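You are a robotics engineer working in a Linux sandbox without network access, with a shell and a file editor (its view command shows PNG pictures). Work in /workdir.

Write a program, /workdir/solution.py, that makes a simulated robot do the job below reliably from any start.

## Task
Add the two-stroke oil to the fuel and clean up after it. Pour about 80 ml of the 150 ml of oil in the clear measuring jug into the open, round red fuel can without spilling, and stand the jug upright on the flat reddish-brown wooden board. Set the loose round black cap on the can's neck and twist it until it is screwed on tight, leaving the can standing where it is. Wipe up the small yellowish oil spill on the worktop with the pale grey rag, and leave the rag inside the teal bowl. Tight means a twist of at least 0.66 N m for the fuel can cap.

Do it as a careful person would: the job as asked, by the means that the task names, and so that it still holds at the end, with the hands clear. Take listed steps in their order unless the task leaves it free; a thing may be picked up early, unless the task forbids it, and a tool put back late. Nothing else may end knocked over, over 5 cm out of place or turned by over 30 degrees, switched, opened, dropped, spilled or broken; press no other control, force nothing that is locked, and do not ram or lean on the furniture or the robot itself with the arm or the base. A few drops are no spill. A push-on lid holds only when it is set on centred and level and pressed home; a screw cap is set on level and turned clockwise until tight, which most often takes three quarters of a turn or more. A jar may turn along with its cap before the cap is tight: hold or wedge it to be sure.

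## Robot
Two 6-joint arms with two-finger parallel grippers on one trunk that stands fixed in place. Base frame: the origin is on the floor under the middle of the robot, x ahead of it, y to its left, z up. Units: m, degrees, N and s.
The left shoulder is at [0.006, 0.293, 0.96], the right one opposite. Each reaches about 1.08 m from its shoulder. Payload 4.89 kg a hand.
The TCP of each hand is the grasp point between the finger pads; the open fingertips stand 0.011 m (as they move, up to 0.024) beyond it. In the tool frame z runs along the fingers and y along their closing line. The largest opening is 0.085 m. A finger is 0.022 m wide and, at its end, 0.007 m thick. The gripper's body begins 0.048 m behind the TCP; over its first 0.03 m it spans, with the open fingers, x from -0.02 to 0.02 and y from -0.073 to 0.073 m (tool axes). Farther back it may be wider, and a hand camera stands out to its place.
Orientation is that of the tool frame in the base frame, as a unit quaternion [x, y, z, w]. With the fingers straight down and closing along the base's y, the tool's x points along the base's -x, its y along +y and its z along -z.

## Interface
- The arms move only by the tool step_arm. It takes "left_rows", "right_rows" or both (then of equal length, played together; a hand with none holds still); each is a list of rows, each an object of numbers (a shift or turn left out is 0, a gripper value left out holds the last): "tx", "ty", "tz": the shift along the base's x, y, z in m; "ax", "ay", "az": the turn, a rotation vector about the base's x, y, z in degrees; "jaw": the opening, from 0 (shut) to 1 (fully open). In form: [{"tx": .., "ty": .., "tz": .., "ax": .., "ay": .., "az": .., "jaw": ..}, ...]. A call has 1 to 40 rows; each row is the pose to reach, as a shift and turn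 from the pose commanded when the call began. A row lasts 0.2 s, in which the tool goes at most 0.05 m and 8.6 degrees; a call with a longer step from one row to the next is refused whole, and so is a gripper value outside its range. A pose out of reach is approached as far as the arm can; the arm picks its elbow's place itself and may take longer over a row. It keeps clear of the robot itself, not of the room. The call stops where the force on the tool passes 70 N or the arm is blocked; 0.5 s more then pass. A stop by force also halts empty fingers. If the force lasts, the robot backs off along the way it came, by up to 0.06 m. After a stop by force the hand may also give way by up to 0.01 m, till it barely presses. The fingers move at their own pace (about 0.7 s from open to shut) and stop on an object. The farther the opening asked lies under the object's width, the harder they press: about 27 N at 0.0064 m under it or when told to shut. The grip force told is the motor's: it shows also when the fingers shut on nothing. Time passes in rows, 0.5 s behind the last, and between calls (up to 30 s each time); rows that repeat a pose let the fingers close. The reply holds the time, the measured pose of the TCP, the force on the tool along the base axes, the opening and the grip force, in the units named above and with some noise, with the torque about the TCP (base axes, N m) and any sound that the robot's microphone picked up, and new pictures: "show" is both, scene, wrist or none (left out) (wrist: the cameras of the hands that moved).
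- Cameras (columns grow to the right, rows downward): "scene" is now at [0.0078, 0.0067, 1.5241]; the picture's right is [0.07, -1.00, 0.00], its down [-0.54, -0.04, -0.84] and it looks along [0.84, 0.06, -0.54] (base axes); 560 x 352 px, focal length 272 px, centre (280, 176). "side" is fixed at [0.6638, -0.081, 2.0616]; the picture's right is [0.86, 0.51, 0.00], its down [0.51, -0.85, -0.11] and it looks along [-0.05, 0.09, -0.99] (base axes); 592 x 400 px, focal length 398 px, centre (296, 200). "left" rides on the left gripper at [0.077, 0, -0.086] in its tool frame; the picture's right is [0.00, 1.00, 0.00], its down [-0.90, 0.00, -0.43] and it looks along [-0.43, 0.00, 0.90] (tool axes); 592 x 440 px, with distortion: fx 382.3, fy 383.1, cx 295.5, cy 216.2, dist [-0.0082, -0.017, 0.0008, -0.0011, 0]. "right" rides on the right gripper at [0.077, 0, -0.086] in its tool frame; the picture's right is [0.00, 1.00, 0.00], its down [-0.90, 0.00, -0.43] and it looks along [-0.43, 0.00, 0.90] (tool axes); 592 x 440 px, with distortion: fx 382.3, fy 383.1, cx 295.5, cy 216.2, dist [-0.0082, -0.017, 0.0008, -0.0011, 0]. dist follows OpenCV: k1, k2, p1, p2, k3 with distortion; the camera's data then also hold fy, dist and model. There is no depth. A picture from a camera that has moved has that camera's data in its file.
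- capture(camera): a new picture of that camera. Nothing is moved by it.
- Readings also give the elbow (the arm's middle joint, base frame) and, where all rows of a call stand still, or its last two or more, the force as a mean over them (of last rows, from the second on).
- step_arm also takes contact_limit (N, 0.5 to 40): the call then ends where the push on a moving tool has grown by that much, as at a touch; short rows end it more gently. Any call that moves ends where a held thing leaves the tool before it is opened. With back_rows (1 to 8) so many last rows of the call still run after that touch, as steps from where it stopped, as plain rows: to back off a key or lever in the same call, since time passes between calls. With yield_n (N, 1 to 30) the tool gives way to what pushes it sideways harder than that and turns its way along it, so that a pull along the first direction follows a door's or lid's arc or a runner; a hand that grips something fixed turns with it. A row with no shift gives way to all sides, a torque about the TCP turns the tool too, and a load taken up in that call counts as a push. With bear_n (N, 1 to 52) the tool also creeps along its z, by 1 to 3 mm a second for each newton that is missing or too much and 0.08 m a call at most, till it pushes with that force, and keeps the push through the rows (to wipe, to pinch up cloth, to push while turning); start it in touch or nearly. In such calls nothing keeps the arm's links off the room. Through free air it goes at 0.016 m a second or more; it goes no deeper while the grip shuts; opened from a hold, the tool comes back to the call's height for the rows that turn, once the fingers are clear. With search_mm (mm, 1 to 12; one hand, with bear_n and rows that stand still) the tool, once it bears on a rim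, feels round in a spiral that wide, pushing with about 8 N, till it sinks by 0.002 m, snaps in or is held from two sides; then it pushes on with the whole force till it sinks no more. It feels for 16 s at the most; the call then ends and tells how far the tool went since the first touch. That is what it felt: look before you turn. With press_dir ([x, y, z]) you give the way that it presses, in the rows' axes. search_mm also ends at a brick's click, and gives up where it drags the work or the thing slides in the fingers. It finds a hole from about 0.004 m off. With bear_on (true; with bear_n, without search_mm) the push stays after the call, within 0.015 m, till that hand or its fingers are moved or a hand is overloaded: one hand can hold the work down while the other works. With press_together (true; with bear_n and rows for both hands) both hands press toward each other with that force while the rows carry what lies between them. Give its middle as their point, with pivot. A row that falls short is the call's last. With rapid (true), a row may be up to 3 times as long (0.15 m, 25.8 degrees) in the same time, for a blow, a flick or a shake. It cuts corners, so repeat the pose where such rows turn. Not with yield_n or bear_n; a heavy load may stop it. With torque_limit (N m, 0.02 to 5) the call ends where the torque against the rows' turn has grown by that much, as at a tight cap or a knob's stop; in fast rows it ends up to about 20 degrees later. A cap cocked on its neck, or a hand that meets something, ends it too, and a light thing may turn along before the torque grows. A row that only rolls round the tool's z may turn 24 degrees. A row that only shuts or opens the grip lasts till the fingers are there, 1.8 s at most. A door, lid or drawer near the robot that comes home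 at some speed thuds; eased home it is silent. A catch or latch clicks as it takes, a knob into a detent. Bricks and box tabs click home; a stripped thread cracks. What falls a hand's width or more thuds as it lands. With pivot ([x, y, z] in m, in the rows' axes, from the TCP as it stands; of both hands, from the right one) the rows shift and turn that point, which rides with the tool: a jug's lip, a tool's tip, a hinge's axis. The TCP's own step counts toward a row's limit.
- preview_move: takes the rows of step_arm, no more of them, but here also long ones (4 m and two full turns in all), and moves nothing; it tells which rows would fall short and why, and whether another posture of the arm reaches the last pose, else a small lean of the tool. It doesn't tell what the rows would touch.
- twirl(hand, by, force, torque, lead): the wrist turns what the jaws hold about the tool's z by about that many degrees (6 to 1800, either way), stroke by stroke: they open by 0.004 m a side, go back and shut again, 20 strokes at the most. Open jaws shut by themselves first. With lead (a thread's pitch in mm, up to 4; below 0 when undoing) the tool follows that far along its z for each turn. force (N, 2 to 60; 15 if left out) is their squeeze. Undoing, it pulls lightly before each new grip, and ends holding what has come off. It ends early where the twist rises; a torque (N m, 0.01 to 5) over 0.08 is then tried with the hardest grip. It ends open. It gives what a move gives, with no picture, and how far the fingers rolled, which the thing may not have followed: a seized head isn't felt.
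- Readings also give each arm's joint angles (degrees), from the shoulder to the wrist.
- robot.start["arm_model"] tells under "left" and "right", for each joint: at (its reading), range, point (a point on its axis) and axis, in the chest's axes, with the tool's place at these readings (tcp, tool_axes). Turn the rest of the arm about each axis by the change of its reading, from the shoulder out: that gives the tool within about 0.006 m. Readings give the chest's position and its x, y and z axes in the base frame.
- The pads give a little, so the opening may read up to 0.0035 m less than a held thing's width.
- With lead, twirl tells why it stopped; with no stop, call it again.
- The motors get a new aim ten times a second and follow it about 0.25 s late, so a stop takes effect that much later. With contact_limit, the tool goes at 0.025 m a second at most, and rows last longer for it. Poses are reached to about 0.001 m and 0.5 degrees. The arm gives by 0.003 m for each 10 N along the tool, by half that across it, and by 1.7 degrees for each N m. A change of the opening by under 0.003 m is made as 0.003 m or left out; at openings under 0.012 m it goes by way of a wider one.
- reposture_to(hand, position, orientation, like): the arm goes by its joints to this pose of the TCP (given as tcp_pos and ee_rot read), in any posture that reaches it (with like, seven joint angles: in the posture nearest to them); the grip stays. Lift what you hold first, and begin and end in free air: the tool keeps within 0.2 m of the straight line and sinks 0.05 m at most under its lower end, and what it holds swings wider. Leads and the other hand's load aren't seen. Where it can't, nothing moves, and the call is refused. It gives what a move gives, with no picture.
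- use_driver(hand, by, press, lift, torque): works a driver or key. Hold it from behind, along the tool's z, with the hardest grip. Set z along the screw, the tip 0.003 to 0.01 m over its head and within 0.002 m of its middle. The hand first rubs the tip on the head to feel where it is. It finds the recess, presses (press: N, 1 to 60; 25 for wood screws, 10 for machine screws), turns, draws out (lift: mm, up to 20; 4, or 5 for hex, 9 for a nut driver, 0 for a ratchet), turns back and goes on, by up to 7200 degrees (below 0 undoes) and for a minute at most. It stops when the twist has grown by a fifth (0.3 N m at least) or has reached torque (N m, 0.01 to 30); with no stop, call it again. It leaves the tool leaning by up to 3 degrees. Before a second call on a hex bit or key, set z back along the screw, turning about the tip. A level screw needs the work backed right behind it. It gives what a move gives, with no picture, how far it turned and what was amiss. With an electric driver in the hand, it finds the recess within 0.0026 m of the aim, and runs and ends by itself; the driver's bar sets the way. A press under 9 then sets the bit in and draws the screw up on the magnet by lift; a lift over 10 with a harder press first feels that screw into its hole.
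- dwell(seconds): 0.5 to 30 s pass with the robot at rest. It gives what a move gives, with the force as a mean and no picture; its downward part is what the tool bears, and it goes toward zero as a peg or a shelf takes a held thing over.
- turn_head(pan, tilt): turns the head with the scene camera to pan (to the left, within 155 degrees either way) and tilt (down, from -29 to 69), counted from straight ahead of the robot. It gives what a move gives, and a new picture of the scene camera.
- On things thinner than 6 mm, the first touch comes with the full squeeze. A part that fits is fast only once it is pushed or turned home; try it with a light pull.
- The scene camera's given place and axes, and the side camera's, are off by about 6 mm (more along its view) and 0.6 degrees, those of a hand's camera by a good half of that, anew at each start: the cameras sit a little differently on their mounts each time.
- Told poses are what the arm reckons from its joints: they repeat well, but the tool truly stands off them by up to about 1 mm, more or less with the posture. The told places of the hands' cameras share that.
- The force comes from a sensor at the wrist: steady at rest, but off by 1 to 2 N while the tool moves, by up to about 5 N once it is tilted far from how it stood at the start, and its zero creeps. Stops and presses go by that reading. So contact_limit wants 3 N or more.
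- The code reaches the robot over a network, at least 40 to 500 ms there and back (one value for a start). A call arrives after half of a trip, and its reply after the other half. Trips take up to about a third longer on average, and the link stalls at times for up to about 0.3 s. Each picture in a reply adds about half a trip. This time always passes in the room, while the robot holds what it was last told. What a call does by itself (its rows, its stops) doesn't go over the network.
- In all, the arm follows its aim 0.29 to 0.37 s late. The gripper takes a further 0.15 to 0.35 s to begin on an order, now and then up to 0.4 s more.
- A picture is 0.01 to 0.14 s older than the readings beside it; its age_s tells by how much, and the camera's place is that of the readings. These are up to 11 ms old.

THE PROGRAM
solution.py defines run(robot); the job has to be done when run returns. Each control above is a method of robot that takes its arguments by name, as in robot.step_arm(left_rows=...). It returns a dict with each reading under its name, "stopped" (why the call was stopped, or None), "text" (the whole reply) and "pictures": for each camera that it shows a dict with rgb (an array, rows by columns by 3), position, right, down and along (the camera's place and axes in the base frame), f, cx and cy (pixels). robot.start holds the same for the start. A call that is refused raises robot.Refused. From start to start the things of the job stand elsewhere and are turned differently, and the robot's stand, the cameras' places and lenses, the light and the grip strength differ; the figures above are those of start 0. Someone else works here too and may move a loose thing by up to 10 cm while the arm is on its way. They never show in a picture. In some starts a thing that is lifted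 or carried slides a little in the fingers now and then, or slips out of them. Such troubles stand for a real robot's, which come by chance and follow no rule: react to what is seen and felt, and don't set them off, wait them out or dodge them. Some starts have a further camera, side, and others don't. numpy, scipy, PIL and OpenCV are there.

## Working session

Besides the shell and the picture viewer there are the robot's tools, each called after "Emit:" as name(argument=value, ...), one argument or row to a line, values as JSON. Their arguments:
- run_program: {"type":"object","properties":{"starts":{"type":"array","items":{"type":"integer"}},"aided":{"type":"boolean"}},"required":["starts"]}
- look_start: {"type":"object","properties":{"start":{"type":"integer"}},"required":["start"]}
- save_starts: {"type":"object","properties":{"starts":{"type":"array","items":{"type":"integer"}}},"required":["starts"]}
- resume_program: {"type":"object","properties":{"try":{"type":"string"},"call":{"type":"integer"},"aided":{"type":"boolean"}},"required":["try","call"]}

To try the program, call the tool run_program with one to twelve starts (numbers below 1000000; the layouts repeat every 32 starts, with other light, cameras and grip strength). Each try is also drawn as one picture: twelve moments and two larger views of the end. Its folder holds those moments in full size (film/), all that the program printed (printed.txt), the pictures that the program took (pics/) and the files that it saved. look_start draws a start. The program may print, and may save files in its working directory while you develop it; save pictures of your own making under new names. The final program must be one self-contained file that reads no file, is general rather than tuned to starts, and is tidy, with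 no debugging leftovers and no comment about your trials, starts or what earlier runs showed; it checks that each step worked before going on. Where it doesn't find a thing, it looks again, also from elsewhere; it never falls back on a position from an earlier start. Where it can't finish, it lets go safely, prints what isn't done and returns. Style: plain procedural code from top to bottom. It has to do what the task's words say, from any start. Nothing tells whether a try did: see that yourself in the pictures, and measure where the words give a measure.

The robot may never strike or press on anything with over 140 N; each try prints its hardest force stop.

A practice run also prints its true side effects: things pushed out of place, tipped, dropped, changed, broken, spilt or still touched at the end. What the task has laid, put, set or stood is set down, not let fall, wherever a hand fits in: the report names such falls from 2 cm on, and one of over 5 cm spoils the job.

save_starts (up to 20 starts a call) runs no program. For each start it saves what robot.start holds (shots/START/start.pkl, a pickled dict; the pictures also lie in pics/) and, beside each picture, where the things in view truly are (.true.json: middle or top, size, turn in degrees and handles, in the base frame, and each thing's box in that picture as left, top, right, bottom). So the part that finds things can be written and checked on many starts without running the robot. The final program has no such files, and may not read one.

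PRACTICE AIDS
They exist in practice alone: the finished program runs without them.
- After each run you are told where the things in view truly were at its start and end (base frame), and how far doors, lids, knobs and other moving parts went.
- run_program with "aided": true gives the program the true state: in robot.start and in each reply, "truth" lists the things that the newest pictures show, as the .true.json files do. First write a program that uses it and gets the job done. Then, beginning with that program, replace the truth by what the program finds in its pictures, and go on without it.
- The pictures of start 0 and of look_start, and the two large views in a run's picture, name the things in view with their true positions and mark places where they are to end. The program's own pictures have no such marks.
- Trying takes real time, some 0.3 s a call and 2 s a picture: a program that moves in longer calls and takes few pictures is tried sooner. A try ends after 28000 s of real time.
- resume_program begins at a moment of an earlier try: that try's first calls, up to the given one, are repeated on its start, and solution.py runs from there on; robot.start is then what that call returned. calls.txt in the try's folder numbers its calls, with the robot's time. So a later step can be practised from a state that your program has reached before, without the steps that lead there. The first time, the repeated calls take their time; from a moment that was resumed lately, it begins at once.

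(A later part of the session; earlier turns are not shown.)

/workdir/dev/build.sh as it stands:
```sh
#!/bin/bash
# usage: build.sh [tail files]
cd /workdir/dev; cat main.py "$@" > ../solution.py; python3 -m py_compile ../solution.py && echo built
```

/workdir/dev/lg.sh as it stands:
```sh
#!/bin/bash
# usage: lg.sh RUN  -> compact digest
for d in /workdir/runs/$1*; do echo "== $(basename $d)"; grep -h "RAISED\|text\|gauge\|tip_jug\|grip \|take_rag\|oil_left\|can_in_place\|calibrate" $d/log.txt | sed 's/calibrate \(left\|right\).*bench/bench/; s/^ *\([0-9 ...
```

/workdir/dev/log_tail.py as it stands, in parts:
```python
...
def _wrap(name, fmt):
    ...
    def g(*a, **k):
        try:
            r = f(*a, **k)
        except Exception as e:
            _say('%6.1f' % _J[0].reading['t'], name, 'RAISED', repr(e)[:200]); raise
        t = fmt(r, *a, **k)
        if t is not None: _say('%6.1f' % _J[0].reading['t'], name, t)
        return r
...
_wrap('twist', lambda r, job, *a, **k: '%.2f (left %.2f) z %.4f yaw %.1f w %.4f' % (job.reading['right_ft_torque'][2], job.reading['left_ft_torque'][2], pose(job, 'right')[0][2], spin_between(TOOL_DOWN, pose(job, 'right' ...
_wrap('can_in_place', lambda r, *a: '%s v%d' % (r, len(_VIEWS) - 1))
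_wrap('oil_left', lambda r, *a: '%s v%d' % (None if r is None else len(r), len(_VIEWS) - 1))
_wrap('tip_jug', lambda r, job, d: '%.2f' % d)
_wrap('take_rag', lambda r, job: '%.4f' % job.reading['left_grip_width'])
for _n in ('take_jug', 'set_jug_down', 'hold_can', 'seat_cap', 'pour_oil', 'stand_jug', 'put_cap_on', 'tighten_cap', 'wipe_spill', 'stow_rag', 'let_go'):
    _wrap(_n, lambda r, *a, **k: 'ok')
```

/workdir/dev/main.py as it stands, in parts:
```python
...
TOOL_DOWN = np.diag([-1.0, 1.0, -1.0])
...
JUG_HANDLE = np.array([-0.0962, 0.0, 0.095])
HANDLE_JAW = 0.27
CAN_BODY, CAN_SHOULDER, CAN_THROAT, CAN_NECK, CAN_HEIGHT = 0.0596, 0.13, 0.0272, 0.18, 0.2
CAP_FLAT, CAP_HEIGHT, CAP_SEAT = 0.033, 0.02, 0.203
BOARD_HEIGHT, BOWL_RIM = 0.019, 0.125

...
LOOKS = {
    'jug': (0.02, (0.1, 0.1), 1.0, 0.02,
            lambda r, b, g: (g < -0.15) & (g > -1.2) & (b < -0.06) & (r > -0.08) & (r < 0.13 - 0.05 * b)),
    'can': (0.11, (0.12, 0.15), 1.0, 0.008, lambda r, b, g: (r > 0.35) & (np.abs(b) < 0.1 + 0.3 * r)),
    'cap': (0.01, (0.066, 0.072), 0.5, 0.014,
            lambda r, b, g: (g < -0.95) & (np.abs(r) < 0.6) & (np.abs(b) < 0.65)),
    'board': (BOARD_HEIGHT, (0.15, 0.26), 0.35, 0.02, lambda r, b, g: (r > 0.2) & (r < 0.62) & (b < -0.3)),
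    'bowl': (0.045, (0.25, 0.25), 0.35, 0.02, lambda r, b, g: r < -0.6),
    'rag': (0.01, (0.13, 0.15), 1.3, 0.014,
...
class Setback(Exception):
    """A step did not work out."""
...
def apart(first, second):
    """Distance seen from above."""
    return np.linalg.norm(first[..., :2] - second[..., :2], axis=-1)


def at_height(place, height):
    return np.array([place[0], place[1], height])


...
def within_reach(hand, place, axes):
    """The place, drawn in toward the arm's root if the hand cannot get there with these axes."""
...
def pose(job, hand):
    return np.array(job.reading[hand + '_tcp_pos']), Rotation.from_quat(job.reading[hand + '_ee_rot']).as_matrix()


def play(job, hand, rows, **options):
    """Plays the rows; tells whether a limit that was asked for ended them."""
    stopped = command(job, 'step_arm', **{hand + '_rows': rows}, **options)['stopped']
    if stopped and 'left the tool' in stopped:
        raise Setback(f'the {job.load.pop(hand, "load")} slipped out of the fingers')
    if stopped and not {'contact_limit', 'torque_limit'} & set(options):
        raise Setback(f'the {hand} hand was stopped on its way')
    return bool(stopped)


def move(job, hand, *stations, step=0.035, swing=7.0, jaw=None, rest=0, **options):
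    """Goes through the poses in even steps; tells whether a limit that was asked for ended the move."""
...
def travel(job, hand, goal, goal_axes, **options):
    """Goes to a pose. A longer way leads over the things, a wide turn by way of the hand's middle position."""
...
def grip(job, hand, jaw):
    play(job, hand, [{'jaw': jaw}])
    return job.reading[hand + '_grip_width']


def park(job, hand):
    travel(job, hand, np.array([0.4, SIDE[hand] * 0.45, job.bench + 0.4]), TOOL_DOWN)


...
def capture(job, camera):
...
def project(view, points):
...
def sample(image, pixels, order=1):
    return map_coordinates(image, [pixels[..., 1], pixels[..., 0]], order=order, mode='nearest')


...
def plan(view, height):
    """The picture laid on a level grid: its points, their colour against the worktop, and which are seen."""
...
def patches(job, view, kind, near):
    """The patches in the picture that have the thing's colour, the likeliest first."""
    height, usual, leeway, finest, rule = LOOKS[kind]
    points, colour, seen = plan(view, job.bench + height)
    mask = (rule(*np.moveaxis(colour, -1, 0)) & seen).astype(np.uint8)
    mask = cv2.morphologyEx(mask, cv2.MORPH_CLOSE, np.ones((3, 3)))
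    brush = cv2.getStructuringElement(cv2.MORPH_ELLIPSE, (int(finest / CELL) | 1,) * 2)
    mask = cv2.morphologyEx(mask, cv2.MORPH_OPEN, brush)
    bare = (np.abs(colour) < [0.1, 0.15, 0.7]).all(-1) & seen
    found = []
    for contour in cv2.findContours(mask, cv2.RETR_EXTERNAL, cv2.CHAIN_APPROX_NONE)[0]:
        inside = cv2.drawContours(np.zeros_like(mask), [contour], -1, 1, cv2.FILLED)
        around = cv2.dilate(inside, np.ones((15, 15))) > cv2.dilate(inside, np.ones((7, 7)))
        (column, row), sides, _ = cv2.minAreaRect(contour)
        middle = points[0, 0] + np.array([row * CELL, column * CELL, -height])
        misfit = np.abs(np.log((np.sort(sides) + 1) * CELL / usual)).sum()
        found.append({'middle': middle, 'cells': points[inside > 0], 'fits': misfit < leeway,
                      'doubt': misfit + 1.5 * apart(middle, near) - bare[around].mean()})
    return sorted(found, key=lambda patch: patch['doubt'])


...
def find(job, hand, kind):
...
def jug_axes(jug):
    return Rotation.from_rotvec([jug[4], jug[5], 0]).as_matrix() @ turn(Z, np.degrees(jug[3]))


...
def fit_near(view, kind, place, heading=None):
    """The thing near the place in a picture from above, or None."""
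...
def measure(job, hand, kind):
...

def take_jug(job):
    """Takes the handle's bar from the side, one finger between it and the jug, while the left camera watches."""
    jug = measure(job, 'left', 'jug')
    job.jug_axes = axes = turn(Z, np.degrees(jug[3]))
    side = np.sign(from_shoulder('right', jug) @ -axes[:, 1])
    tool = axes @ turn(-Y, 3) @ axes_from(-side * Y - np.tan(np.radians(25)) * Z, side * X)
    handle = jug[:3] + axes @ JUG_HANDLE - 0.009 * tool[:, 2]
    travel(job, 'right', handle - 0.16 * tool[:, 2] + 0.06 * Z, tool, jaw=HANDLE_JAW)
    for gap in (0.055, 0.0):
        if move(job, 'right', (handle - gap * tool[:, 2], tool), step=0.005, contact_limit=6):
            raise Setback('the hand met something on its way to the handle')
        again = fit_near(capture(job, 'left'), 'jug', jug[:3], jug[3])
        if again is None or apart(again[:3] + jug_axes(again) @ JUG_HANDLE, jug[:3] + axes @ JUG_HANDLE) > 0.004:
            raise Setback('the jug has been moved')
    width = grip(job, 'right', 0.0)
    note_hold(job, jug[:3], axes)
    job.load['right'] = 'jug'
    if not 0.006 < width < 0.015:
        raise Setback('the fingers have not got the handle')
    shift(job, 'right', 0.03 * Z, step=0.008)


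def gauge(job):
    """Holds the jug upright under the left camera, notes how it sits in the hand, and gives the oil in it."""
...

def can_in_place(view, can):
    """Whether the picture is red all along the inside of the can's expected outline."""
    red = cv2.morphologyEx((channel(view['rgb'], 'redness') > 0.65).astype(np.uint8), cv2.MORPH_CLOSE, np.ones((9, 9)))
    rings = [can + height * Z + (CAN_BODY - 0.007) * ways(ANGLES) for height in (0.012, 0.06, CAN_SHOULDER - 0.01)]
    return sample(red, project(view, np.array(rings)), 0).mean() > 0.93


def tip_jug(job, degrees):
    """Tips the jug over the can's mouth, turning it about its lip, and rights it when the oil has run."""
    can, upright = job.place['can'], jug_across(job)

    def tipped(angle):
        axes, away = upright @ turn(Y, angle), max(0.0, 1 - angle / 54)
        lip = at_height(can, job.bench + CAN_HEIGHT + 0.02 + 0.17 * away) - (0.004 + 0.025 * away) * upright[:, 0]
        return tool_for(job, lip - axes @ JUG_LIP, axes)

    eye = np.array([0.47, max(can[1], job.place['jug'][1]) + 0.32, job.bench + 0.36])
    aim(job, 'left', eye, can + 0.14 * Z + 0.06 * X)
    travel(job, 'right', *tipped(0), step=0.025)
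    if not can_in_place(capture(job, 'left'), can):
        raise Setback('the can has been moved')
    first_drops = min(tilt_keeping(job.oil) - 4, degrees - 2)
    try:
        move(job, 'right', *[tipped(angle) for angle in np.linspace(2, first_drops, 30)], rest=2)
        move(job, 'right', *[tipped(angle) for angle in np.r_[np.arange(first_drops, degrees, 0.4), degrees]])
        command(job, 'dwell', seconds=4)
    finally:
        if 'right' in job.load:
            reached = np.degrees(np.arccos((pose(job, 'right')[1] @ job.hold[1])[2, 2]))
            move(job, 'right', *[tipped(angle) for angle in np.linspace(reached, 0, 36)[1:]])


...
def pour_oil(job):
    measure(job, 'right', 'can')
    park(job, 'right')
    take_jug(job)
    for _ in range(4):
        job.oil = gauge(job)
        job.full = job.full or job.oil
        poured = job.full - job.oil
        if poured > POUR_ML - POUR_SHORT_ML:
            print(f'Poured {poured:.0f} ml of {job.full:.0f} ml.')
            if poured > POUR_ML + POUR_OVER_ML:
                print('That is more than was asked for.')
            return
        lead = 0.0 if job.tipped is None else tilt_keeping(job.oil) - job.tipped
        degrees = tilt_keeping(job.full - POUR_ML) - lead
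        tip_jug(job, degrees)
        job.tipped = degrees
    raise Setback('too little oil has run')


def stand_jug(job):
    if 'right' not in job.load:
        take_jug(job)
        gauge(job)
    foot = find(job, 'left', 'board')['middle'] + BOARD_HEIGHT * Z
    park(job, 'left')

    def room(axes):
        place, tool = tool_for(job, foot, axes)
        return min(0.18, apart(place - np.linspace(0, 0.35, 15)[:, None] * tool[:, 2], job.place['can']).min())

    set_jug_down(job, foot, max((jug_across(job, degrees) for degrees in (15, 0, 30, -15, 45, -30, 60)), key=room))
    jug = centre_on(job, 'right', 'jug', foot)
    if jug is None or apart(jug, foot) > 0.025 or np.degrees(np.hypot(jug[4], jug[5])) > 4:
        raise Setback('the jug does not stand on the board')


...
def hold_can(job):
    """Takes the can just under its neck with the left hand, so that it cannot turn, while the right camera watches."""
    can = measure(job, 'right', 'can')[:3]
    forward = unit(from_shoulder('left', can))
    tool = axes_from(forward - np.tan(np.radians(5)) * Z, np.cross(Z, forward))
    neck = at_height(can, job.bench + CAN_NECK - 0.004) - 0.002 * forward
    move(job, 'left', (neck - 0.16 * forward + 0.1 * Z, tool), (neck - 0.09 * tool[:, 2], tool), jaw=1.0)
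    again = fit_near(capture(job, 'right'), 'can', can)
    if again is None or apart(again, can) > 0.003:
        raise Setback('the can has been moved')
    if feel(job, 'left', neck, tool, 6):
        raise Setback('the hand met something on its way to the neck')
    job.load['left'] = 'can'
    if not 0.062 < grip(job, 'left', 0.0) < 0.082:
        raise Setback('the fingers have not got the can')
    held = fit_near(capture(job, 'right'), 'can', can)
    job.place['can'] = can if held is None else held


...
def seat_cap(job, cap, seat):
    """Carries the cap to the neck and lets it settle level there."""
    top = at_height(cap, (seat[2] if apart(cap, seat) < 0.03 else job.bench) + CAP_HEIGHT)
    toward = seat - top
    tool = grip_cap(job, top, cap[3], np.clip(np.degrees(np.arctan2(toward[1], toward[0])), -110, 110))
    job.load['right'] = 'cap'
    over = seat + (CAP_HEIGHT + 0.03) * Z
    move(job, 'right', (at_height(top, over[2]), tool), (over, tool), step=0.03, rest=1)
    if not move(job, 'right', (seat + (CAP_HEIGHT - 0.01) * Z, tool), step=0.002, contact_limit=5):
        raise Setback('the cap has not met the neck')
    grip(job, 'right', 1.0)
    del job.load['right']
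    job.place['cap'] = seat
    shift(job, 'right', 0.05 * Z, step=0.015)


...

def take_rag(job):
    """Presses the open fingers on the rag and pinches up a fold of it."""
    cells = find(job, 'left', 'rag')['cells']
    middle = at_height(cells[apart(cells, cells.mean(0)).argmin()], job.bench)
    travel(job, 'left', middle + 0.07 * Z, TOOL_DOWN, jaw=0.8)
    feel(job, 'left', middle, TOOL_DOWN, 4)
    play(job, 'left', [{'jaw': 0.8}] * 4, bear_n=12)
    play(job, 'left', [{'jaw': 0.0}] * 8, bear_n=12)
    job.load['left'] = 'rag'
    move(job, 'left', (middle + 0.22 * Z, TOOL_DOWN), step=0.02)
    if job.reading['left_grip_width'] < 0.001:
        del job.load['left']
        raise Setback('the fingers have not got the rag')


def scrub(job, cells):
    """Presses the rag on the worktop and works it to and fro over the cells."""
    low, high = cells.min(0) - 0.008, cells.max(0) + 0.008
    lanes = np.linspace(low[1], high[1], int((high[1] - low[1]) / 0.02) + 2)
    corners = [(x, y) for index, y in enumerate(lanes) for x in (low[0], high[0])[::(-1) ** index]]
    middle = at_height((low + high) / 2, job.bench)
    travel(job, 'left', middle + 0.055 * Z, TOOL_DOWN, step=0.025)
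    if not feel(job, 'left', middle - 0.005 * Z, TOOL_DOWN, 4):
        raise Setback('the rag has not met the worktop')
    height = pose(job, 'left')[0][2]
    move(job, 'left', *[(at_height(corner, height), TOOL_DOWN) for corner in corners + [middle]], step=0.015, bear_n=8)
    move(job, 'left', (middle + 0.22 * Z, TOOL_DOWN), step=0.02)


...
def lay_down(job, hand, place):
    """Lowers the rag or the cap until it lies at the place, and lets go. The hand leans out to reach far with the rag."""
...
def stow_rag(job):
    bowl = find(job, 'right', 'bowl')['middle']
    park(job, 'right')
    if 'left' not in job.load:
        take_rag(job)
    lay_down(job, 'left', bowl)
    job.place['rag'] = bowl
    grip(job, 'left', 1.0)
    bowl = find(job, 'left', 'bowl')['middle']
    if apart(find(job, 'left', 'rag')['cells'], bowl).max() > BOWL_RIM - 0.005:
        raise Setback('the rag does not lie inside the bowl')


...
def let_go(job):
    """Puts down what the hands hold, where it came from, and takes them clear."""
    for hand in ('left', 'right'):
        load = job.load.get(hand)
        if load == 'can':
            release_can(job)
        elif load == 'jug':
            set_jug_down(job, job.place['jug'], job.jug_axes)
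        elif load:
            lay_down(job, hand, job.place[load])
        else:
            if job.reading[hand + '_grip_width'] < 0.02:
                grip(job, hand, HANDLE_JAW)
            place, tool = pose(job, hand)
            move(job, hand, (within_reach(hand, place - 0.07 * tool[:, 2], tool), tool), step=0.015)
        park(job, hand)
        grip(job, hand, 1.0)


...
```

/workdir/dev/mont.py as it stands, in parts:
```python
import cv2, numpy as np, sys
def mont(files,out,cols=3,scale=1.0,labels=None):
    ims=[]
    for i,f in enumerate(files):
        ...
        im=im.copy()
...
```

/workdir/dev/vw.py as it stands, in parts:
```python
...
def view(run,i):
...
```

```bash
cd /workdir/dev; ls ../runs | tail -8; cat vw.py; for d in ../runs/021*; do echo == $d; grep -n "sight left\|RAISED" $d/log.txt | tail -7 | cut -c1-150; done
```

```text
019_start9
020_start9
021_start1
021_start11
021_start12
021_start13
021_start14
021_start6
import pickle,sys,cv2,numpy as np
from mont import mont
def view(run,i):
    v=pickle.load(open(f'/workdir/runs/{run}/v{i:03d}.pkl','rb')); v['rgb']=v['rgb'].astype(np.float32); return v
if __name__=='__main__':
    run=sys.argv[1]; ids=[int(a) for a in sys.argv[4:]]
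    mont([view(run,i)['rgb'].astype(np.uint8)[:,:,::-1] for i in ids],'/workdir/dev/m.png',int(sys.argv[2]),float(sys.argv[3]),ids)
== ../runs/021_start1
87: 450.6 stow_rag RAISED Setback('the left hand cannot reach there')
91: 486.2 sight left rag v44 [0.8501 0.0822 0.9394] -> (array([0.8646, 0.077 , 0.9394]), np.float64(0.32))
94: 501.1 take_rag RAISED Setback('the left hand cannot reach there')
95: 501.1 stow_rag RAISED Setback('the left hand cannot reach there')
99: 537.4 sight left rag v46 [0.8646 0.077  0.9394] -> (array([0.8827, 0.0856, 0.9394]), np.float64(0.49))
101: 541.6 take_rag RAISED Setback('the left hand cannot reach there')
102: 541.6 stow_rag RAISED Setback('the left hand cannot reach there')
== ../runs/021_start11
5:  38.0 sight left jug v9 [0.5518 0.0606 0.9407] -> (array([0.541 , 0.068 , 0.9407]), np.float64(-0.92))
21: 133.3 sight left board v23 [ 0.7944 -0.1048  0.9397] -> (array([ 0.762 , -0.207 ,  0.9397]), np.float64(-0.71))
60: 274.5 sight left spill v33 [0.5768 0.3746 0.9397] -> (array([0.5493, 0.3697, 0.9397]), np.float64(-0.9))
61: 280.7 sight left rag v35 [0.6837 0.0743 0.9397] -> (array([0.749 , 0.348 , 0.9397]), np.float64(-0.81))
69: 348.8 sight left bowl v38 [0.8055 0.0915 0.9397] -> (array([0.806 , 0.088 , 0.9397]), np.float64(-0.89))
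70: 350.5 sight left rag v39 [0.8055 0.0915 0.9397] -> (array([0.8337, 0.0801, 0.9397]), np.float64(0.25))
== ../runs/021_start12
89: 452.0 stow_rag RAISED Setback('the left hand cannot reach there')
93: 487.1 sight left rag v46 [0.8641 0.1289 0.9393] -> (array([0.8737, 0.128 , 0.9393]), np.float64(0.37))
96: 503.2 take_rag RAISED Setback('the left hand cannot reach there')
97: 503.2 stow_rag RAISED Setback('the left hand cannot reach there')
101: 538.7 sight left rag v48 [0.8737 0.128  0.9393] -> (array([0.8781, 0.1253, 0.9393]), np.float64(0.26))
104: 554.5 take_rag RAISED Setback('the left hand cannot reach there')
105: 554.5 stow_rag RAISED Setback('the left hand cannot reach there')
== ../runs/021_start13
89: 477.2 stow_rag RAISED Setback('the left hand cannot reach there')
93: 514.7 sight left rag v44 [0.8432 0.0773 0.9397] -> (array([0.8715, 0.0771, 0.9397]), np.float64(0.34))
96: 531.0 take_rag RAISED Setback('the left hand cannot reach there')
97: 531.0 stow_rag RAISED Setback('the left hand cannot reach there')
101: 568.7 sight left rag v46 [0.8715 0.0771 0.9397] -> (array([0.8867, 0.0752, 0.9397]), np.float64(0.28))
103: 573.1 take_rag RAISED Setback('the left hand cannot reach there')
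104: 573.1 stow_rag RAISED Setback('the left hand cannot reach there')
== ../runs/021_start14
5:  43.1 sight left jug v9 [0.537  0.07   0.9416] -> (array([0.546 , 0.066 , 0.9416]), np.float64(-0.86))
22: 150.2 sight left board v24 [ 0.762  -0.124   0.9395] -> (array([ 0.7611, -0.2081,  0.9395]), np.float64(-0.67))
63: 306.7 sight left spill v34 [0.5512 0.3724 0.9395] -> (array([0.5488, 0.3702, 0.9395]), np.float64(-0.94))
64: 309.9 sight left rag v35 [0.7521 0.3527 0.9395] -> (array([0.748 , 0.349 , 0.9395]), np.float64(-0.85))
72: 383.4 sight left bowl v38 [0.807  0.091  0.9395] -> (array([0.805 , 0.088 , 0.9395]), np.float64(-0.83))
73: 385.4 sight left rag v39 [0.807  0.091  0.9395] -> (array([0.832 , 0.0833, 0.9395]), np.float64(0.18))
== ../runs/021_start6
88: 453.5 stow_rag RAISED Setback('the left hand cannot reach there')
92: 488.6 sight left rag v45 [0.8577 0.121  0.9395] -> (array([0.8718, 0.1308, 0.9395]), np.float64(0.44))
95: 503.5 take_rag RAISED Setback('the left hand cannot reach there')
96: 503.5 stow_rag RAISED Setback('the left hand cannot reach there')
100: 539.6 sight left rag v47 [0.8718 0.1308 0.9395] -> (array([0.8575, 0.1389, 0.9395]), np.float64(0.54))
103: 555.2 take_rag RAISED Setback('the left hand cannot reach there')
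104: 555.2 stow_rag RAISED Setback('the left hand cannot reach there')
```

```bash
cd /workdir/dev; grep -n "sight left rag" ../runs/021*/log.txt | awk '{print $1,$2,$3,$6,$7}' | head -30; python3 - <<'E'
from vw import view
from mont import mont
import numpy as np,re
ims=[];names=[]
for r in ['1','6','11','12','13','14']:
    L=open(f'/workdir/runs/021_start{r}/log.txt').read().split('\n')
    k=[i for i,l in enumerate(L) if 'sight left bowl' in l][0]
    i=int(re.search(r' v(\d+)',L[k]).group(1))
    ims.append(view(f'021_start{r}',i)['rgb'].astype(np.uint8)[:,:,::-1]);names.append(f'{r}:{i}')
print(names)
mont(ims,'/workdir/dev/m.png',3,0.8,names)
E
```

```text
../runs/021_start1/log.txt:62: 289.8 sight v34 [0.7534
../runs/021_start1/log.txt:71: 361.8 sight v38 [0.8048
../runs/021_start1/log.txt:75: 385.6 sight v40 [0.8396
../runs/021_start1/log.txt:83: 435.6 sight v42 [0.8395
../runs/021_start1/log.txt:91: 486.2 sight v44 [0.8501
../runs/021_start1/log.txt:99: 537.4 sight v46 [0.8646
../runs/021_start11/log.txt:61: 280.7 sight v35 [0.6837
../runs/021_start11/log.txt:70: 350.5 sight v39 [0.8055
../runs/021_start12/log.txt:64: 289.4 sight v36 [0.7414
../runs/021_start12/log.txt:73: 363.9 sight v40 [0.8065
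../runs/021_start12/log.txt:77: 387.8 sight v42 [0.8414
../runs/021_start12/log.txt:85: 437.1 sight v44 [0.8426
../runs/021_start12/log.txt:93: 487.1 sight v46 [0.8641
../runs/021_start12/log.txt:101: 538.7 sight v48 [0.8737
../runs/021_start13/log.txt:64: 307.2 sight v34 [0.76
../runs/021_start13/log.txt:73: 383.4 sight v38 [0.807
../runs/021_start13/log.txt:77: 408.9 sight v40 [0.8389
../runs/021_start13/log.txt:85: 461.6 sight v42 [0.8391
../runs/021_start13/log.txt:93: 514.7 sight v44 [0.8432
../runs/021_start13/log.txt:101: 568.7 sight v46 [0.8715
../runs/021_start14/log.txt:64: 309.9 sight v35 [0.7521
../runs/021_start14/log.txt:73: 385.4 sight v39 [0.807
../runs/021_start6/log.txt:63: 291.7 sight v35 [0.7495
../runs/021_start6/log.txt:72: 363.3 sight v39 [0.8058
../runs/021_start6/log.txt:76: 387.4 sight v41 [0.8409
../runs/021_start6/log.txt:84: 438.4 sight v43 [0.8416
../runs/021_start6/log.txt:92: 488.6 sight v45 [0.8577
../runs/021_start6/log.txt:100: 539.6 sight v47 [0.8718
['1:37', '6:38', '11:38', '12:39', '13:37', '14:38']
```

View /workdir/dev/m.png

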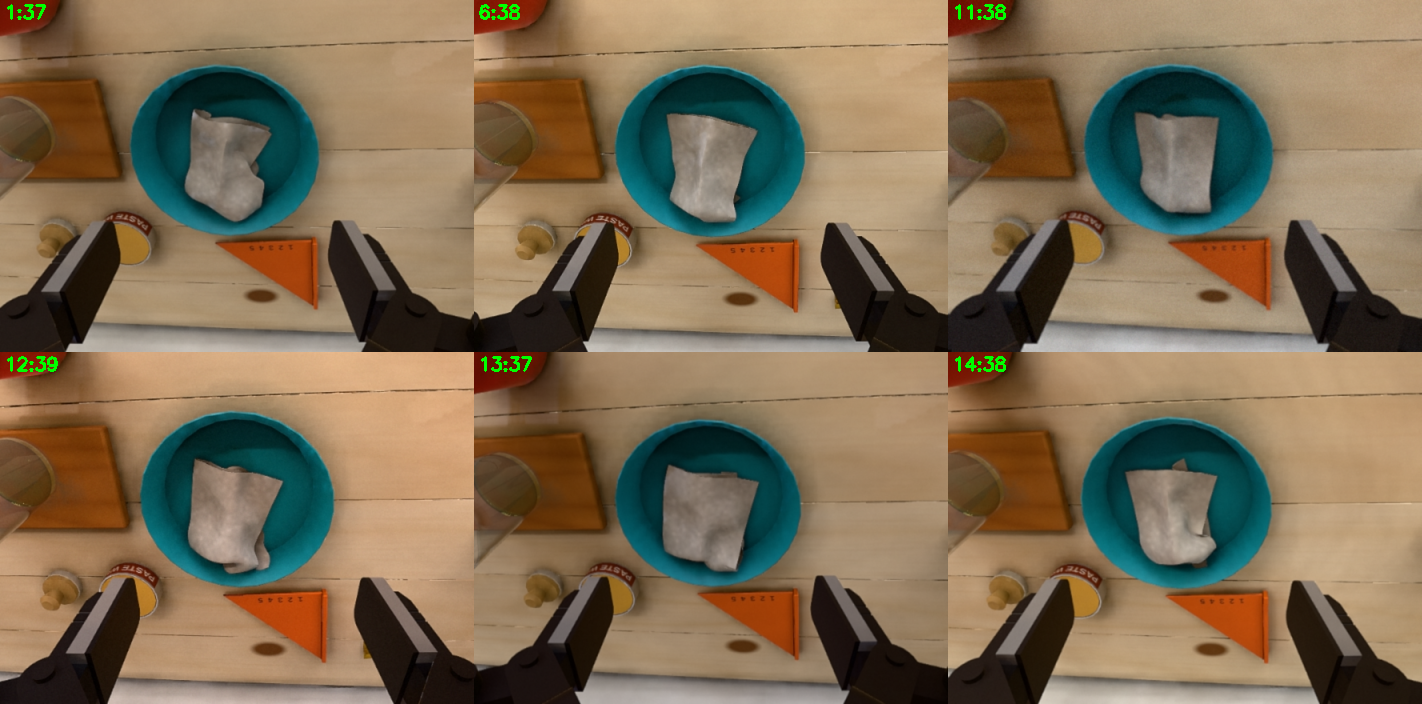

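```bash
cd /workdir/dev; cp main.py main_v21.py; grep -h "take_rag 0" ../runs/021*/log.txt | awk '{printf "%s ", $3}'; echo; cat > t10.py <<'E'
from main import *
from vw import view
import re,glob
for r in ['1','6','11','12','13','14']:
    run=f'021_start{r}'
    L=open(f'/workdir/runs/{run}/log.txt').read().split('\n')
    k=[i for i,l in enumerate(L) if 'stand_jug ok' in l][0]
    l=[l for l in L[:k] if ' fit jug' in l][-1]
    i=int(re.search(r' v(\d+)',l).group(1))
    jug=np.array([float(x) for x in re.search(r'\[([^\]]*)\]',l).group(1).split()])
    v=view(run,i); job=SimpleNamespace(bench=v['bench'])
    pts,col,seen=plan(v,job.bench+BOARD_HEIGHT)
    m=LOOKS['board'][-1](*np.moveaxis(col,-1,0))
    d=apart(pts,jug)
    p=patches(job,v,'board',jug)
    print(r,jug[:3].round(4),round(jug[2]-job.bench,4),[ (rr,round(m[(abs(d-rr)<0.002)].mean(),2)) for rr in (0.052,0.056,0.06,0.064,0.07)],[(q['middle'].round(3),q['fits']) for q in p[:2]])
    k=[i for i,l in enumerate(L) if 'sight left bowl' in l][0]
    i=int(re.search(r' v(\d+)',L[k]).group(1)); v=view(run,i)
    b=patches(job,v,'bowl',np.array([.8,.09,0]))[0]; g=patches(job,v,'rag',b['middle'])[0]
    c=g['cells']; e=v['eye']
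    up=e+(c-e)*(e[2]-job.bench-0.045)/(e[2]-c[0,2])
    print('   rag',apart(c,b['middle']).max().round(3),apart(up,b['middle']).max().round(3),apart(b['cells'],b['middle']).max().round(3),(up.mean(0)-b['middle']).round(3))
E
python3 t10.py
```

```text
0.0069 0.0059 0.0064 0.0068 0.0064 0.0079 
1 [ 0.7565 -0.2026  0.9567] 0.0173 [(0.052, np.float64(0.63)), (0.056, np.float64(0.59)), (0.06, np.float64(0.56)), (0.064, np.float64(0.55)), (0.07, np.float64(0.53))] [(array([ 0.727, -0.211,  0.939]), np.False_), (array([ 0.822, -0.098,  0.939]), np.False_)]
   rag 0.128 0.101 0.128 [0.011 0.003 0.045]
6 [ 0.7646 -0.1578  0.9582] 0.0187 [(0.052, np.float64(0.64)), (0.056, np.float64(0.74)), (0.06, np.float64(0.75)), (0.064, np.float64(0.72)), (0.07, np.float64(0.68))] [(array([ 0.755, -0.157,  0.939]), np.True_)]
   rag 0.128 0.102 0.128 [ 0.011 -0.002  0.045]
11 [ 0.7616 -0.2068  0.9586] 0.0189 [(0.052, np.float64(0.55)), (0.056, np.float64(0.6)), (0.06, np.float64(0.57)), (0.064, np.float64(0.58)), (0.07, np.float64(0.54))] [(array([ 0.73 , -0.212,  0.94 ]), np.False_), (array([ 0.815, -0.105,  0.94 ]), np.False_)]
   rag 0.116 0.092 0.128 [0.007 0.001 0.045]
12 [ 0.7509 -0.1609  0.9569] 0.0176 [(0.052, np.float64(0.68)), (0.056, np.float64(0.64)), (0.06, np.float64(0.6)), (0.064, np.float64(0.6)), (0.07, np.float64(0.48))] [(array([ 0.747, -0.152,  0.939]), np.True_), (array([ 0.78 , -0.188,  0.939]), np.False_)]
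   rag 0.131 0.103 0.128 [ 0.014 -0.008  0.045]
13 [ 0.761  -0.2075  0.9578] 0.0181 [(0.052, np.float64(0.7)), (0.056, np.float64(0.74)), (0.06, np.float64(0.72)), (0.064, np.float64(0.71)), (0.07, np.float64(0.65))] [(array([ 0.759, -0.209,  0.94 ]), np.True_), (array([ 0.744, -0.4  ,  0.94 ]), np.False_)]
   rag 0.128 0.102 0.128 [ 0.011 -0.002  0.045]
14 [ 0.762  -0.2082  0.9599] 0.0204 [(0.052, np.float64(0.57)), (0.056, np.float64(0.7)), (0.06, np.float64(0.69)), (0.064, np.float64(0.64)), (0.07, np.float64(0.59))] [(array([ 0.762, -0.209,  0.939]), np.True_)]
   rag 0.113 0.085 0.128 [ 0.006 -0.002  0.045]
```

```bash
cd /workdir/dev; python3 - <<'E'
s=open('main.py').read()
def rep(a,b):
    global s
    assert s.count(a)==1,(s.count(a),a)
    s=s.replace(a,b)
rep("""    if stopped and 'left the tool' in stopped:
        raise Setback(f'the {job.load.pop(hand, "load")} slipped out of the fingers')
""","""    if stopped and 'left the tool' in stopped:
        raise Setback(f'the {job.load.get(hand, "load")} slipped out of the fingers')
""")
rep("BOARD_HEIGHT, BOWL_RIM = 0.019, 0.125","BOARD_HEIGHT, BOWL_RIM, BOWL_HEIGHT = 0.019, 0.125, 0.045")
rep("    'bowl': (0.045, ","    'bowl': (BOWL_HEIGHT, ")
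rep("""        found.append({'middle': middle, 'cells': points[inside > 0], 'fits': misfit < leeway,
""","""        found.append({'middle': middle, 'cells': points[inside > 0], 'eye': view['eye'], 'fits': misfit < leeway,
""")
rep('''def take_jug(job):
    """Takes the handle's bar from the side, one finger between it and the jug, while the left camera watches."""
    jug = measure(job, 'left', 'jug')
''','''def watch_jug(job, jug):
    """Makes sure with the left camera that the handle is still where it was measured."""
    again = fit_near(capture(job, 'left'), 'jug', jug[:3], jug[3])
    if again is None or apart(*(one[:3] + jug_axes(one) @ JUG_HANDLE for one in (jug, again))) > 0.004:
        raise Setback('the jug has been moved')


def take_jug(job, viewer):
    """Takes the handle's bar from the side, one finger between it and the jug."""
    jug = measure(job, viewer, 'jug')
''')
rep('''    for gap in (0.055, 0.0):
        if move(job, 'right', (handle - gap * tool[:, 2], tool), step=0.005, contact_limit=6):
            raise Setback('the hand met something on its way to the handle')
        again = fit_near(capture(job, 'left'), 'jug', jug[:3], jug[3])
        if again is None or apart(again[:3] + jug_axes(again) @ JUG_HANDLE, jug[:3] + axes @ JUG_HANDLE) > 0.004:
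            raise Setback('the jug has been moved')
    width''','''    for gap in (0.055, 0.0):
        if viewer == 'left':
            watch_jug(job, jug)
        if move(job, 'right', (handle - gap * tool[:, 2], tool), step=0.005, contact_limit=6):
            raise Setback('the hand met something on its way to the handle')
    if viewer == 'left':
        watch_jug(job, jug)
    width''')
rep('''        move(job, 'right', *[tipped(angle) for angle in np.linspace(2, first_drops, 30)], rest=2)
''','''        move(job, 'right', *[tipped(angle) for angle in np.linspace(2, first_drops, 30)], rest=2)
        watch_can(job)
''')
rep('''        if 'right' in job.load:
            reached = np.degrees(np.arccos((pose(job, 'right')[1] @ job.hold[1])[2, 2]))
            move(job, 'right', *[tipped(angle) for angle in np.linspace(reached, 0, 36)[1:]])
''','''        reached = np.degrees(np.arccos((pose(job, 'right')[1] @ job.hold[1])[2, 2]))
        move(job, 'right', *[tipped(angle) for angle in np.linspace(reached, 0, 36)[1:]])
''')
rep('''def can_in_place(view, can):
    """Whether the picture is red all along the inside of the can's expected outline."""
''','''def watch_can(job):
    """Makes sure that the left camera's picture is red all along the inside of the can's expected outline."""
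    can, view = job.place['can'], capture(job, 'left')
''')
rep('''    return sample(red, project(view, np.array(rings)), 0).mean() > 0.93
''','''    if sample(red, project(view, np.array(rings)), 0).mean() < 0.93:
        raise Setback('the can has been moved')
''')
rep('''    if not can_in_place(capture(job, 'left'), can):
        raise Setback('the can has been moved')
''','''    watch_can(job)
''')
rep('''    park(job, 'right')
    take_jug(job)
''','''    park(job, 'right')
    take_jug(job, 'left')
''')
rep('''        take_jug(job)
        gauge(job)
    foot''','''        take_jug(job, 'right')
    foot''')
rep('''    if jug is None or apart(jug, foot) > 0.025 or np.degrees(np.hypot(jug[4], jug[5])) > 4:
''','''    if jug is None or apart(jug, foot) > 0.03 or abs(jug[2] - foot[2]) > 0.009 or np.hypot(*jug[4:6]) > np.radians(4):
''')
rep('''    move(job, 'right', (at_height(top, over[2]), tool), (over, tool), step=0.03, rest=1)
''','''    capture(job, 'right')
    move(job, 'right', (at_height(top, over[2]), tool), (over, tool), step=0.03, rest=1)
    capture(job, 'right')
''')
rep('''    move(job, 'left', (middle + 0.22 * Z, TOOL_DOWN), step=0.02)
    if job.reading['left_grip_width'] < 0.001:
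        del job.load['left']
        raise Setback('the fingers have not got the rag')
''','''    lift_rag(job, middle)
''')
rep('''def take_rag(job):''','''def check_rag(job):
    if job.reading['left_grip_width'] < EMPTY_GRIP:
        raise Setback('the fingers have not got the rag')


def lift_rag(job, place):
    move(job, 'left', (place + 0.1 * Z, TOOL_DOWN), (within_reach('left', place + 0.22 * Z, TOOL_DOWN), TOOL_DOWN), step=0.02)
    check_rag(job)


def take_rag(job):''')
rep('''    travel(job, 'left', middle + 0.055 * Z, TOOL_DOWN, step=0.025)
''','''    travel(job, 'left', middle + 0.055 * Z, TOOL_DOWN, step=0.025)
    check_rag(job)
''')
rep('''step=0.015, bear_n=8)
    move(job, 'left', (middle + 0.22 * Z, TOOL_DOWN), step=0.02)
''','''step=0.015, bear_n=8)
    lift_rag(job, middle)
''')
rep("HANDLE_JAW = 0.27\n","HANDLE_JAW, EMPTY_GRIP = 0.27, 0.001\n")
rep('''    lay_down(job, 'left', bowl)
''','''    lay_down(job, 'left', bowl - 0.015 * X)
''')
rep('''    bowl = find(job, 'left', 'bowl')['middle']
    if apart(find(job, 'left', 'rag')['cells'], bowl).max() > BOWL_RIM - 0.005:
''','''    bowl, rag = find(job, 'left', 'bowl')['middle'], find(job, 'left', 'rag')
    rays = rag['cells'] - rag['eye']
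    at_rim = rag['eye'] + rays * (job.bench + BOWL_HEIGHT - rag['eye'][2]) / rays[:, 2:]
    if apart(at_rim, bowl).max() > BOWL_RIM - 0.003:
''')
rep('''        load = job.load.get(hand)
''','''        if hand in job.load and grip(job, hand, 0.0) < EMPTY_GRIP:
            del job.load[hand]
        load = job.load.get(hand)
''')
open('main.py','w').write(s)
t=open('log_tail.py').read()
t=t.replace("_wrap('can_in_place', lambda r, *a: '%s v%d' % (r, len(_VIEWS) - 1))","_wrap('watch_can', lambda r, *a: 'v%d' % (len(_VIEWS) - 1))")
t=t.replace("_wrap('take_rag', lambda r, job: '%.4f' % job.reading['left_grip_width'])","_wrap('lift_rag', lambda r, job, p: '%.4f' % job.reading['left_grip_width'])")
t=t.replace("_wrap('tip_jug'","_wrap('seat_cap', lambda r, *a: 'v%d' % (len(_VIEWS) - 1))\n_wrap('tip_jug'").replace("'seat_cap', 'pour_oil'","'pour_oil'")
open('log_tail.py','w').write(t)
E
sed -i 's/take_rag\\|oil_left\\|can_in_place/lift_rag\\|oil_left/' lg.sh; grep -c lift_rag lg.sh; ./build.sh log_tail.py; grep -h "grip left 0.000\|grip right 0.000" ../runs/0*/log.txt | head -5
```

```text
1
built
```

Emit:
run_program(
  starts=[15,16,17,18,19,20,21,22],
)

```text
start 15: the program ran to its end; ended at 388 s after 170 calls; force stops 0; side effects: none; picture: runs/022_start15/film.png
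truly, at the start (base frame, m): measuring jug middle [0.54, 0.105, 1.012], turned -90.0 degrees; fuel can middle [0.57, -0.1, 1.04], turned -90.0 degrees; cedar plaque middle [0.77, -0.16, 0.949], turned -90.0 degrees; shop rag middle [0.747, 0.403, 0.944], its own corners [[0.68, 0.473, 0.941], [0.679, 0.466, 0.942], [0.679, 0.462, 0.944], [0.688, 0.467, 0.946]], 29% lying open; water pan top [0.8, 0.14, 0.944], turned -90.0 degrees
truly, at the end (base frame, m): measuring jug middle [0.767, -0.173, 1.031], turned -75.0 degrees; fuel can middle [0.57, -0.101, 1.04], turned -90.0 degrees; cedar plaque middle [0.77, -0.16, 0.949], turned -90.0 degrees; shop rag middle [0.813, 0.144, 0.957], its own corners [[0.873, 0.215, 0.945], [0.769, 0.15, 0.946], [0.761, 0.209, 0.949], [0.757, 0.211, 0.95]], 27% lying open; water pan top [0.8, 0.14, 0.944], turned -90.0 degrees; fuel can cap middle [0.57, -0.101, 1.151], turned 101.0 degrees
truly, parts that move: drill chuck wheel turns from 0 (shut) to 360 (open) degrees: -0 at the start, -0 to -0 on the way, -0 at the end; drill trigger slides from 0 (shut) to 8 (open) mm: -0 at the start, -0 to -0 on the way, -0 at the end; pack release latch turns from 0 (shut) to 25 (open) degrees: -0 at the start, -0 to -0 on the way, -0 at the end
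Poured 76 ml of 149 ml.
Tightened the cap to 0.90 N m.
All done.

start 16: the program ran to its end; ended at 433 s after 153 calls; force stops 0; side effects: none; picture: runs/022_start16/film.png
truly, at the start (base frame, m): measuring jug middle [0.54, 0.055, 1.012], turned -90.0 degrees; fuel can middle [0.57, -0.15, 1.04], turned -90.0 degrees; cedar plaque middle [0.77, -0.21, 0.949], turned -90.0 degrees; shop rag middle [0.747, 0.353, 0.944], its own corners [[0.68, 0.423, 0.941], [0.679, 0.416, 0.942], [0.679, 0.412, 0.944], [0.688, 0.417, 0.946]], 29% lying open; water pan top [0.8, 0.09, 0.944], turned -90.0 degrees
truly, at the end (base frame, m): measuring jug middle [0.769, -0.219, 1.031], turned -75.0 degrees; fuel can middle [0.57, -0.15, 1.04], turned -91.0 degrees; cedar plaque middle [0.77, -0.21, 0.949], turned -90.0 degrees; shop rag middle [0.813, 0.082, 0.959], its own corners [[0.867, 0.135, 0.945], [0.768, 0.089, 0.946], [0.764, 0.14, 0.945], [0.761, 0.15, 0.945]], 23% lying open; water pan top [0.8, 0.09, 0.944], turned -90.0 degrees; fuel can cap middle [0.57, -0.15, 1.151], turned 101.0 degrees
truly, parts that move: drill chuck wheel turns from 0 (shut) to 360 (open) degrees: -0 at the start, -0 to -0 on the way, -0 at the end; drill trigger slides from 0 (shut) to 8 (open) mm: -0 at the start, -0 to -0 on the way, -0 at the end; pack release latch turns from 0 (shut) to 25 (open) degrees: -0 at the start, -0 to -0 on the way, -0 at the end
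Poured 82 ml of 149 ml.
Tightened the cap to 0.91 N m.
All done.

start 17: the program ran to its end; ended at 372 s after 155 calls; force stops 0; side effects: none; picture: runs/022_start17/film.png
truly, at the start (base frame, m): measuring jug middle [0.54, 0.055, 1.012], turned -90.0 degrees; fuel can middle [0.57, -0.15, 1.04], turned -90.0 degrees; cedar plaque middle [0.77, -0.21, 0.949], turned -90.0 degrees; shop rag middle [0.747, 0.353, 0.944], its own corners [[0.68, 0.423, 0.941], [0.679, 0.416, 0.942], [0.679, 0.412, 0.944], [0.688, 0.417, 0.946]], 29% lying open; water pan top [0.8, 0.09, 0.944], turned -90.0 degrees
truly, at the end (base frame, m): measuring jug middle [0.76, -0.222, 1.031], turned -71.0 degrees; fuel can middle [0.571, -0.152, 1.04], turned -94.0 degrees; cedar plaque middle [0.77, -0.21, 0.949], turned -90.0 degrees; shop rag middle [0.815, 0.082, 0.959], its own corners [[0.881, 0.134, 0.956], [0.788, 0.104, 0.947], [0.776, 0.149, 0.945], [0.766, 0.16, 0.945]], 26% lying open; water pan top [0.8, 0.09, 0.944], turned -90.0 degrees; fuel can cap middle [0.571, -0.152, 1.151], turned 100.0 degrees
truly, parts that move: drill chuck wheel turns from 0 (shut) to 360 (open) degrees: -0 at the start, -0 to -0 on the way, -0 at the end; drill trigger slides from 0 (shut) to 8 (open) mm: -0 at the start, -0 to -0 on the way, -0 at the end; pack release latch turns from 0 (shut) to 25 (open) degrees: -0 at the start, -0 to -0 on the way, -0 at the end
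Poured 78 ml of 151 ml.
Tightened the cap to 0.91 N m.
All done.

start 18: the program ran to its end; ended at 414 s after 155 calls; force stops 0; side effects: none; picture: runs/022_start18/film.png
truly, at the start (base frame, m): measuring jug middle [0.54, 0.055, 1.012], turned -90.0 degrees; fuel can middle [0.57, -0.15, 1.04], turned -90.0 degrees; cedar plaque middle [0.77, -0.21, 0.949], turned -90.0 degrees; shop rag middle [0.747, 0.353, 0.944], its own corners [[0.68, 0.423, 0.941], [0.678, 0.416, 0.942], [0.679, 0.412, 0.944], [0.688, 0.417, 0.946]], 29% lying open; water pan top [0.8, 0.09, 0.944], turned -90.0 degrees
truly, at the end (base frame, m): measuring jug middle [0.763, -0.222, 1.031], turned -75.0 degrees; fuel can middle [0.572, -0.152, 1.04], turned -90.0 degrees; cedar plaque middle [0.77, -0.21, 0.949], turned -90.0 degrees; shop rag middle [0.812, 0.083, 0.961], its own corners [[0.874, 0.121, 0.945], [0.775, 0.099, 0.945], [0.771, 0.142, 0.945], [0.758, 0.152, 0.945]], 23% lying open; water pan top [0.8, 0.09, 0.944], turned -90.0 degrees; fuel can cap middle [0.572, -0.152, 1.151], turned 101.0 degrees
truly, parts that move: drill chuck wheel turns from 0 (shut) to 360 (open) degrees: -0 at the start, -0 to -0 on the way, -0 at the end; drill trigger slides from 0 (shut) to 8 (open) mm: -0 at the start, -0 to -0 on the way, -0 at the end; pack release latch turns from 0 (shut) to 25 (open) degrees: -0 at the start, -0 to -0 on the way, -0 at the end
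Poured 77 ml of 149 ml.
Tightened the cap to 0.92 N m.
All done.

start 19: the program ran to its end; ended at 445 s after 152 calls; force stops 0; side effects: none; picture: runs/022_start19/film.png
truly, at the start (base frame, m): measuring jug middle [0.54, 0.055, 1.012], turned -90.0 degrees; fuel can middle [0.57, -0.15, 1.04], turned -90.0 degrees; cedar plaque middle [0.77, -0.21, 0.949], turned -90.0 degrees; shop rag middle [0.747, 0.353, 0.944], its own corners [[0.68, 0.423, 0.941], [0.679, 0.416, 0.942], [0.679, 0.412, 0.944], [0.688, 0.417, 0.946]], 29% lying open; water pan top [0.8, 0.09, 0.944], turned -90.0 degrees
truly, at the end (base frame, m): measuring jug middle [0.766, -0.224, 1.031], turned -75.0 degrees; fuel can middle [0.571, -0.152, 1.04], turned -90.0 degrees; cedar plaque middle [0.77, -0.21, 0.949], turned -90.0 degrees; shop rag middle [0.812, 0.085, 0.962], its own corners [[0.863, 0.127, 0.948], [0.76, 0.089, 0.951], [0.773, 0.152, 0.945], [0.76, 0.159, 0.948]], 21% lying open; water pan top [0.8, 0.09, 0.944], turned -90.0 degrees; fuel can cap middle [0.571, -0.152, 1.151], turned 101.0 degrees
truly, parts that move: drill chuck wheel turns from 0 (shut) to 360 (open) degrees: -0 at the start, -0 to -0 on the way, -0 at the end; drill trigger slides from 0 (shut) to 8 (open) mm: -0 at the start, -0 to -0 on the way, -0 at the end; pack release latch turns from 0 (shut) to 25 (open) degrees: -0 at the start, -0 to -0 on the way, -0 at the end
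Poured 78 ml of 150 ml.
Tightened the cap to 0.89 N m.
All done.

start 20: the program ran to its end; ended at 364 s after 155 calls; force stops 0; side effects: none; picture: runs/022_start20/film.png
truly, at the start (base frame, m): measuring jug middle [0.54, 0.055, 1.012], turned -90.0 degrees; fuel can middle [0.57, -0.15, 1.04], turned -90.0 degrees; cedar plaque middle [0.77, -0.21, 0.949], turned -90.0 degrees; shop rag middle [0.747, 0.353, 0.944], its own corners [[0.68, 0.423, 0.941], [0.679, 0.416, 0.942], [0.679, 0.412, 0.944], [0.688, 0.417, 0.946]], 29% lying open; water pan top [0.8, 0.09, 0.944], turned -90.0 degrees
truly, at the end (base frame, m): measuring jug middle [0.762, -0.222, 1.031], turned -74.0 degrees; fuel can middle [0.571, -0.152, 1.04], turned -94.0 degrees; cedar plaque middle [0.77, -0.21, 0.949], turned -90.0 degrees; shop rag middle [0.812, 0.091, 0.961], its own corners [[0.892, 0.109, 0.945], [0.785, 0.105, 0.945], [0.787, 0.12, 0.945], [0.749, 0.158, 0.945]], 23% lying open; water pan top [0.8, 0.09, 0.944], turned -90.0 degrees; fuel can cap middle [0.571, -0.152, 1.151], turned 58.0 degrees
truly, parts that move: drill chuck wheel turns from 0 (shut) to 360 (open) degrees: -0 at the start, -0 to -0 on the way, -0 at the end; drill trigger slides from 0 (shut) to 8 (open) mm: -0 at the start, -0 to -0 on the way, -0 at the end; pack release latch turns from 0 (shut) to 25 (open) degrees: -0 at the start, -0 to -0 on the way, -0 at the end
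Poured 80 ml of 152 ml.
Tightened the cap to 0.91 N m.
All done.

start 21: the program ran to its end; ended at 427 s after 156 calls; force stops 0; side effects: none; picture: runs/022_start21/film.png
truly, at the start (base frame, m): measuring jug middle [0.54, 0.055, 1.012], turned -90.0 degrees; fuel can middle [0.57, -0.15, 1.04], turned -90.0 degrees; cedar plaque middle [0.77, -0.21, 0.949], turned -90.0 degrees; shop rag middle [0.747, 0.353, 0.944], its own corners [[0.68, 0.423, 0.941], [0.679, 0.416, 0.942], [0.679, 0.412, 0.944], [0.688, 0.417, 0.946]], 29% lying open; water pan top [0.8, 0.09, 0.944], turned -90.0 degrees
truly, at the end (base frame, m): measuring jug middle [0.761, -0.223, 1.031], turned -72.0 degrees; fuel can middle [0.571, -0.151, 1.04], turned -92.0 degrees; cedar plaque middle [0.77, -0.21, 0.949], turned -90.0 degrees; shop rag middle [0.807, 0.08, 0.964], its own corners [[0.885, 0.111, 0.945], [0.763, 0.094, 0.945], [0.776, 0.144, 0.946], [0.762, 0.155, 0.945]], 22% lying open; water pan top [0.8, 0.09, 0.944], turned -90.0 degrees; fuel can cap middle [0.571, -0.151, 1.151], turned 101.0 degrees
truly, parts that move: drill chuck wheel turns from 0 (shut) to 360 (open) degrees: -0 at the start, -0 to -0 on the way, -0 at the end; drill trigger slides from 0 (shut) to 8 (open) mm: -0 at the start, -0 to -0 on the way, -0 at the end; pack release latch turns from 0 (shut) to 25 (open) degrees: -0 at the start, -0 to -0 on the way, -0 at the end
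Poured 80 ml of 150 ml.
Tightened the cap to 0.94 N m.
All done.

start 22: the program ran to its end; ended at 364 s after 152 calls; force stops 0; side effects: none; picture: runs/022_start22/film.png
truly, at the start (base frame, m): measuring jug middle [0.54, 0.055, 1.012], turned -90.0 degrees; fuel can middle [0.57, -0.15, 1.04], turned -90.0 degrees; cedar plaque middle [0.77, -0.21, 0.949], turned -90.0 degrees; shop rag middle [0.747, 0.353, 0.944], its own corners [[0.68, 0.423, 0.941], [0.679, 0.416, 0.942], [0.679, 0.412, 0.944], [0.688, 0.417, 0.946]], 29% lying open; water pan top [0.8, 0.09, 0.944], turned -90.0 degrees
truly, at the end (base frame, m): measuring jug middle [0.767, -0.221, 1.031], turned -75.0 degrees; fuel can middle [0.572, -0.152, 1.04], turned -90.0 degrees; cedar plaque middle [0.77, -0.21, 0.949], turned -90.0 degrees; shop rag middle [0.816, 0.085, 0.963], its own corners [[0.883, 0.136, 0.954], [0.777, 0.099, 0.945], [0.773, 0.135, 0.945], [0.78, 0.161, 0.949]], 23% lying open; water pan top [0.8, 0.09, 0.944], turned -90.0 degrees; fuel can cap middle [0.572, -0.152, 1.151], turned 101.0 degrees
truly, parts that move: drill chuck wheel turns from 0 (shut) to 360 (open) degrees: -0 at the start, -0 to -0 on the way, -0 at the end; drill trigger slides from 0 (shut) to 8 (open) mm: -0 at the start, -0 to -0 on the way, -0 at the end; pack release latch turns from 0 (shut) to 25 (open) degrees: -0 at the start, -0 to -0 on the way, -0 at the end
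Poured 78 ml of 151 ml.
Tightened the cap to 0.93 N m.
All done.
```

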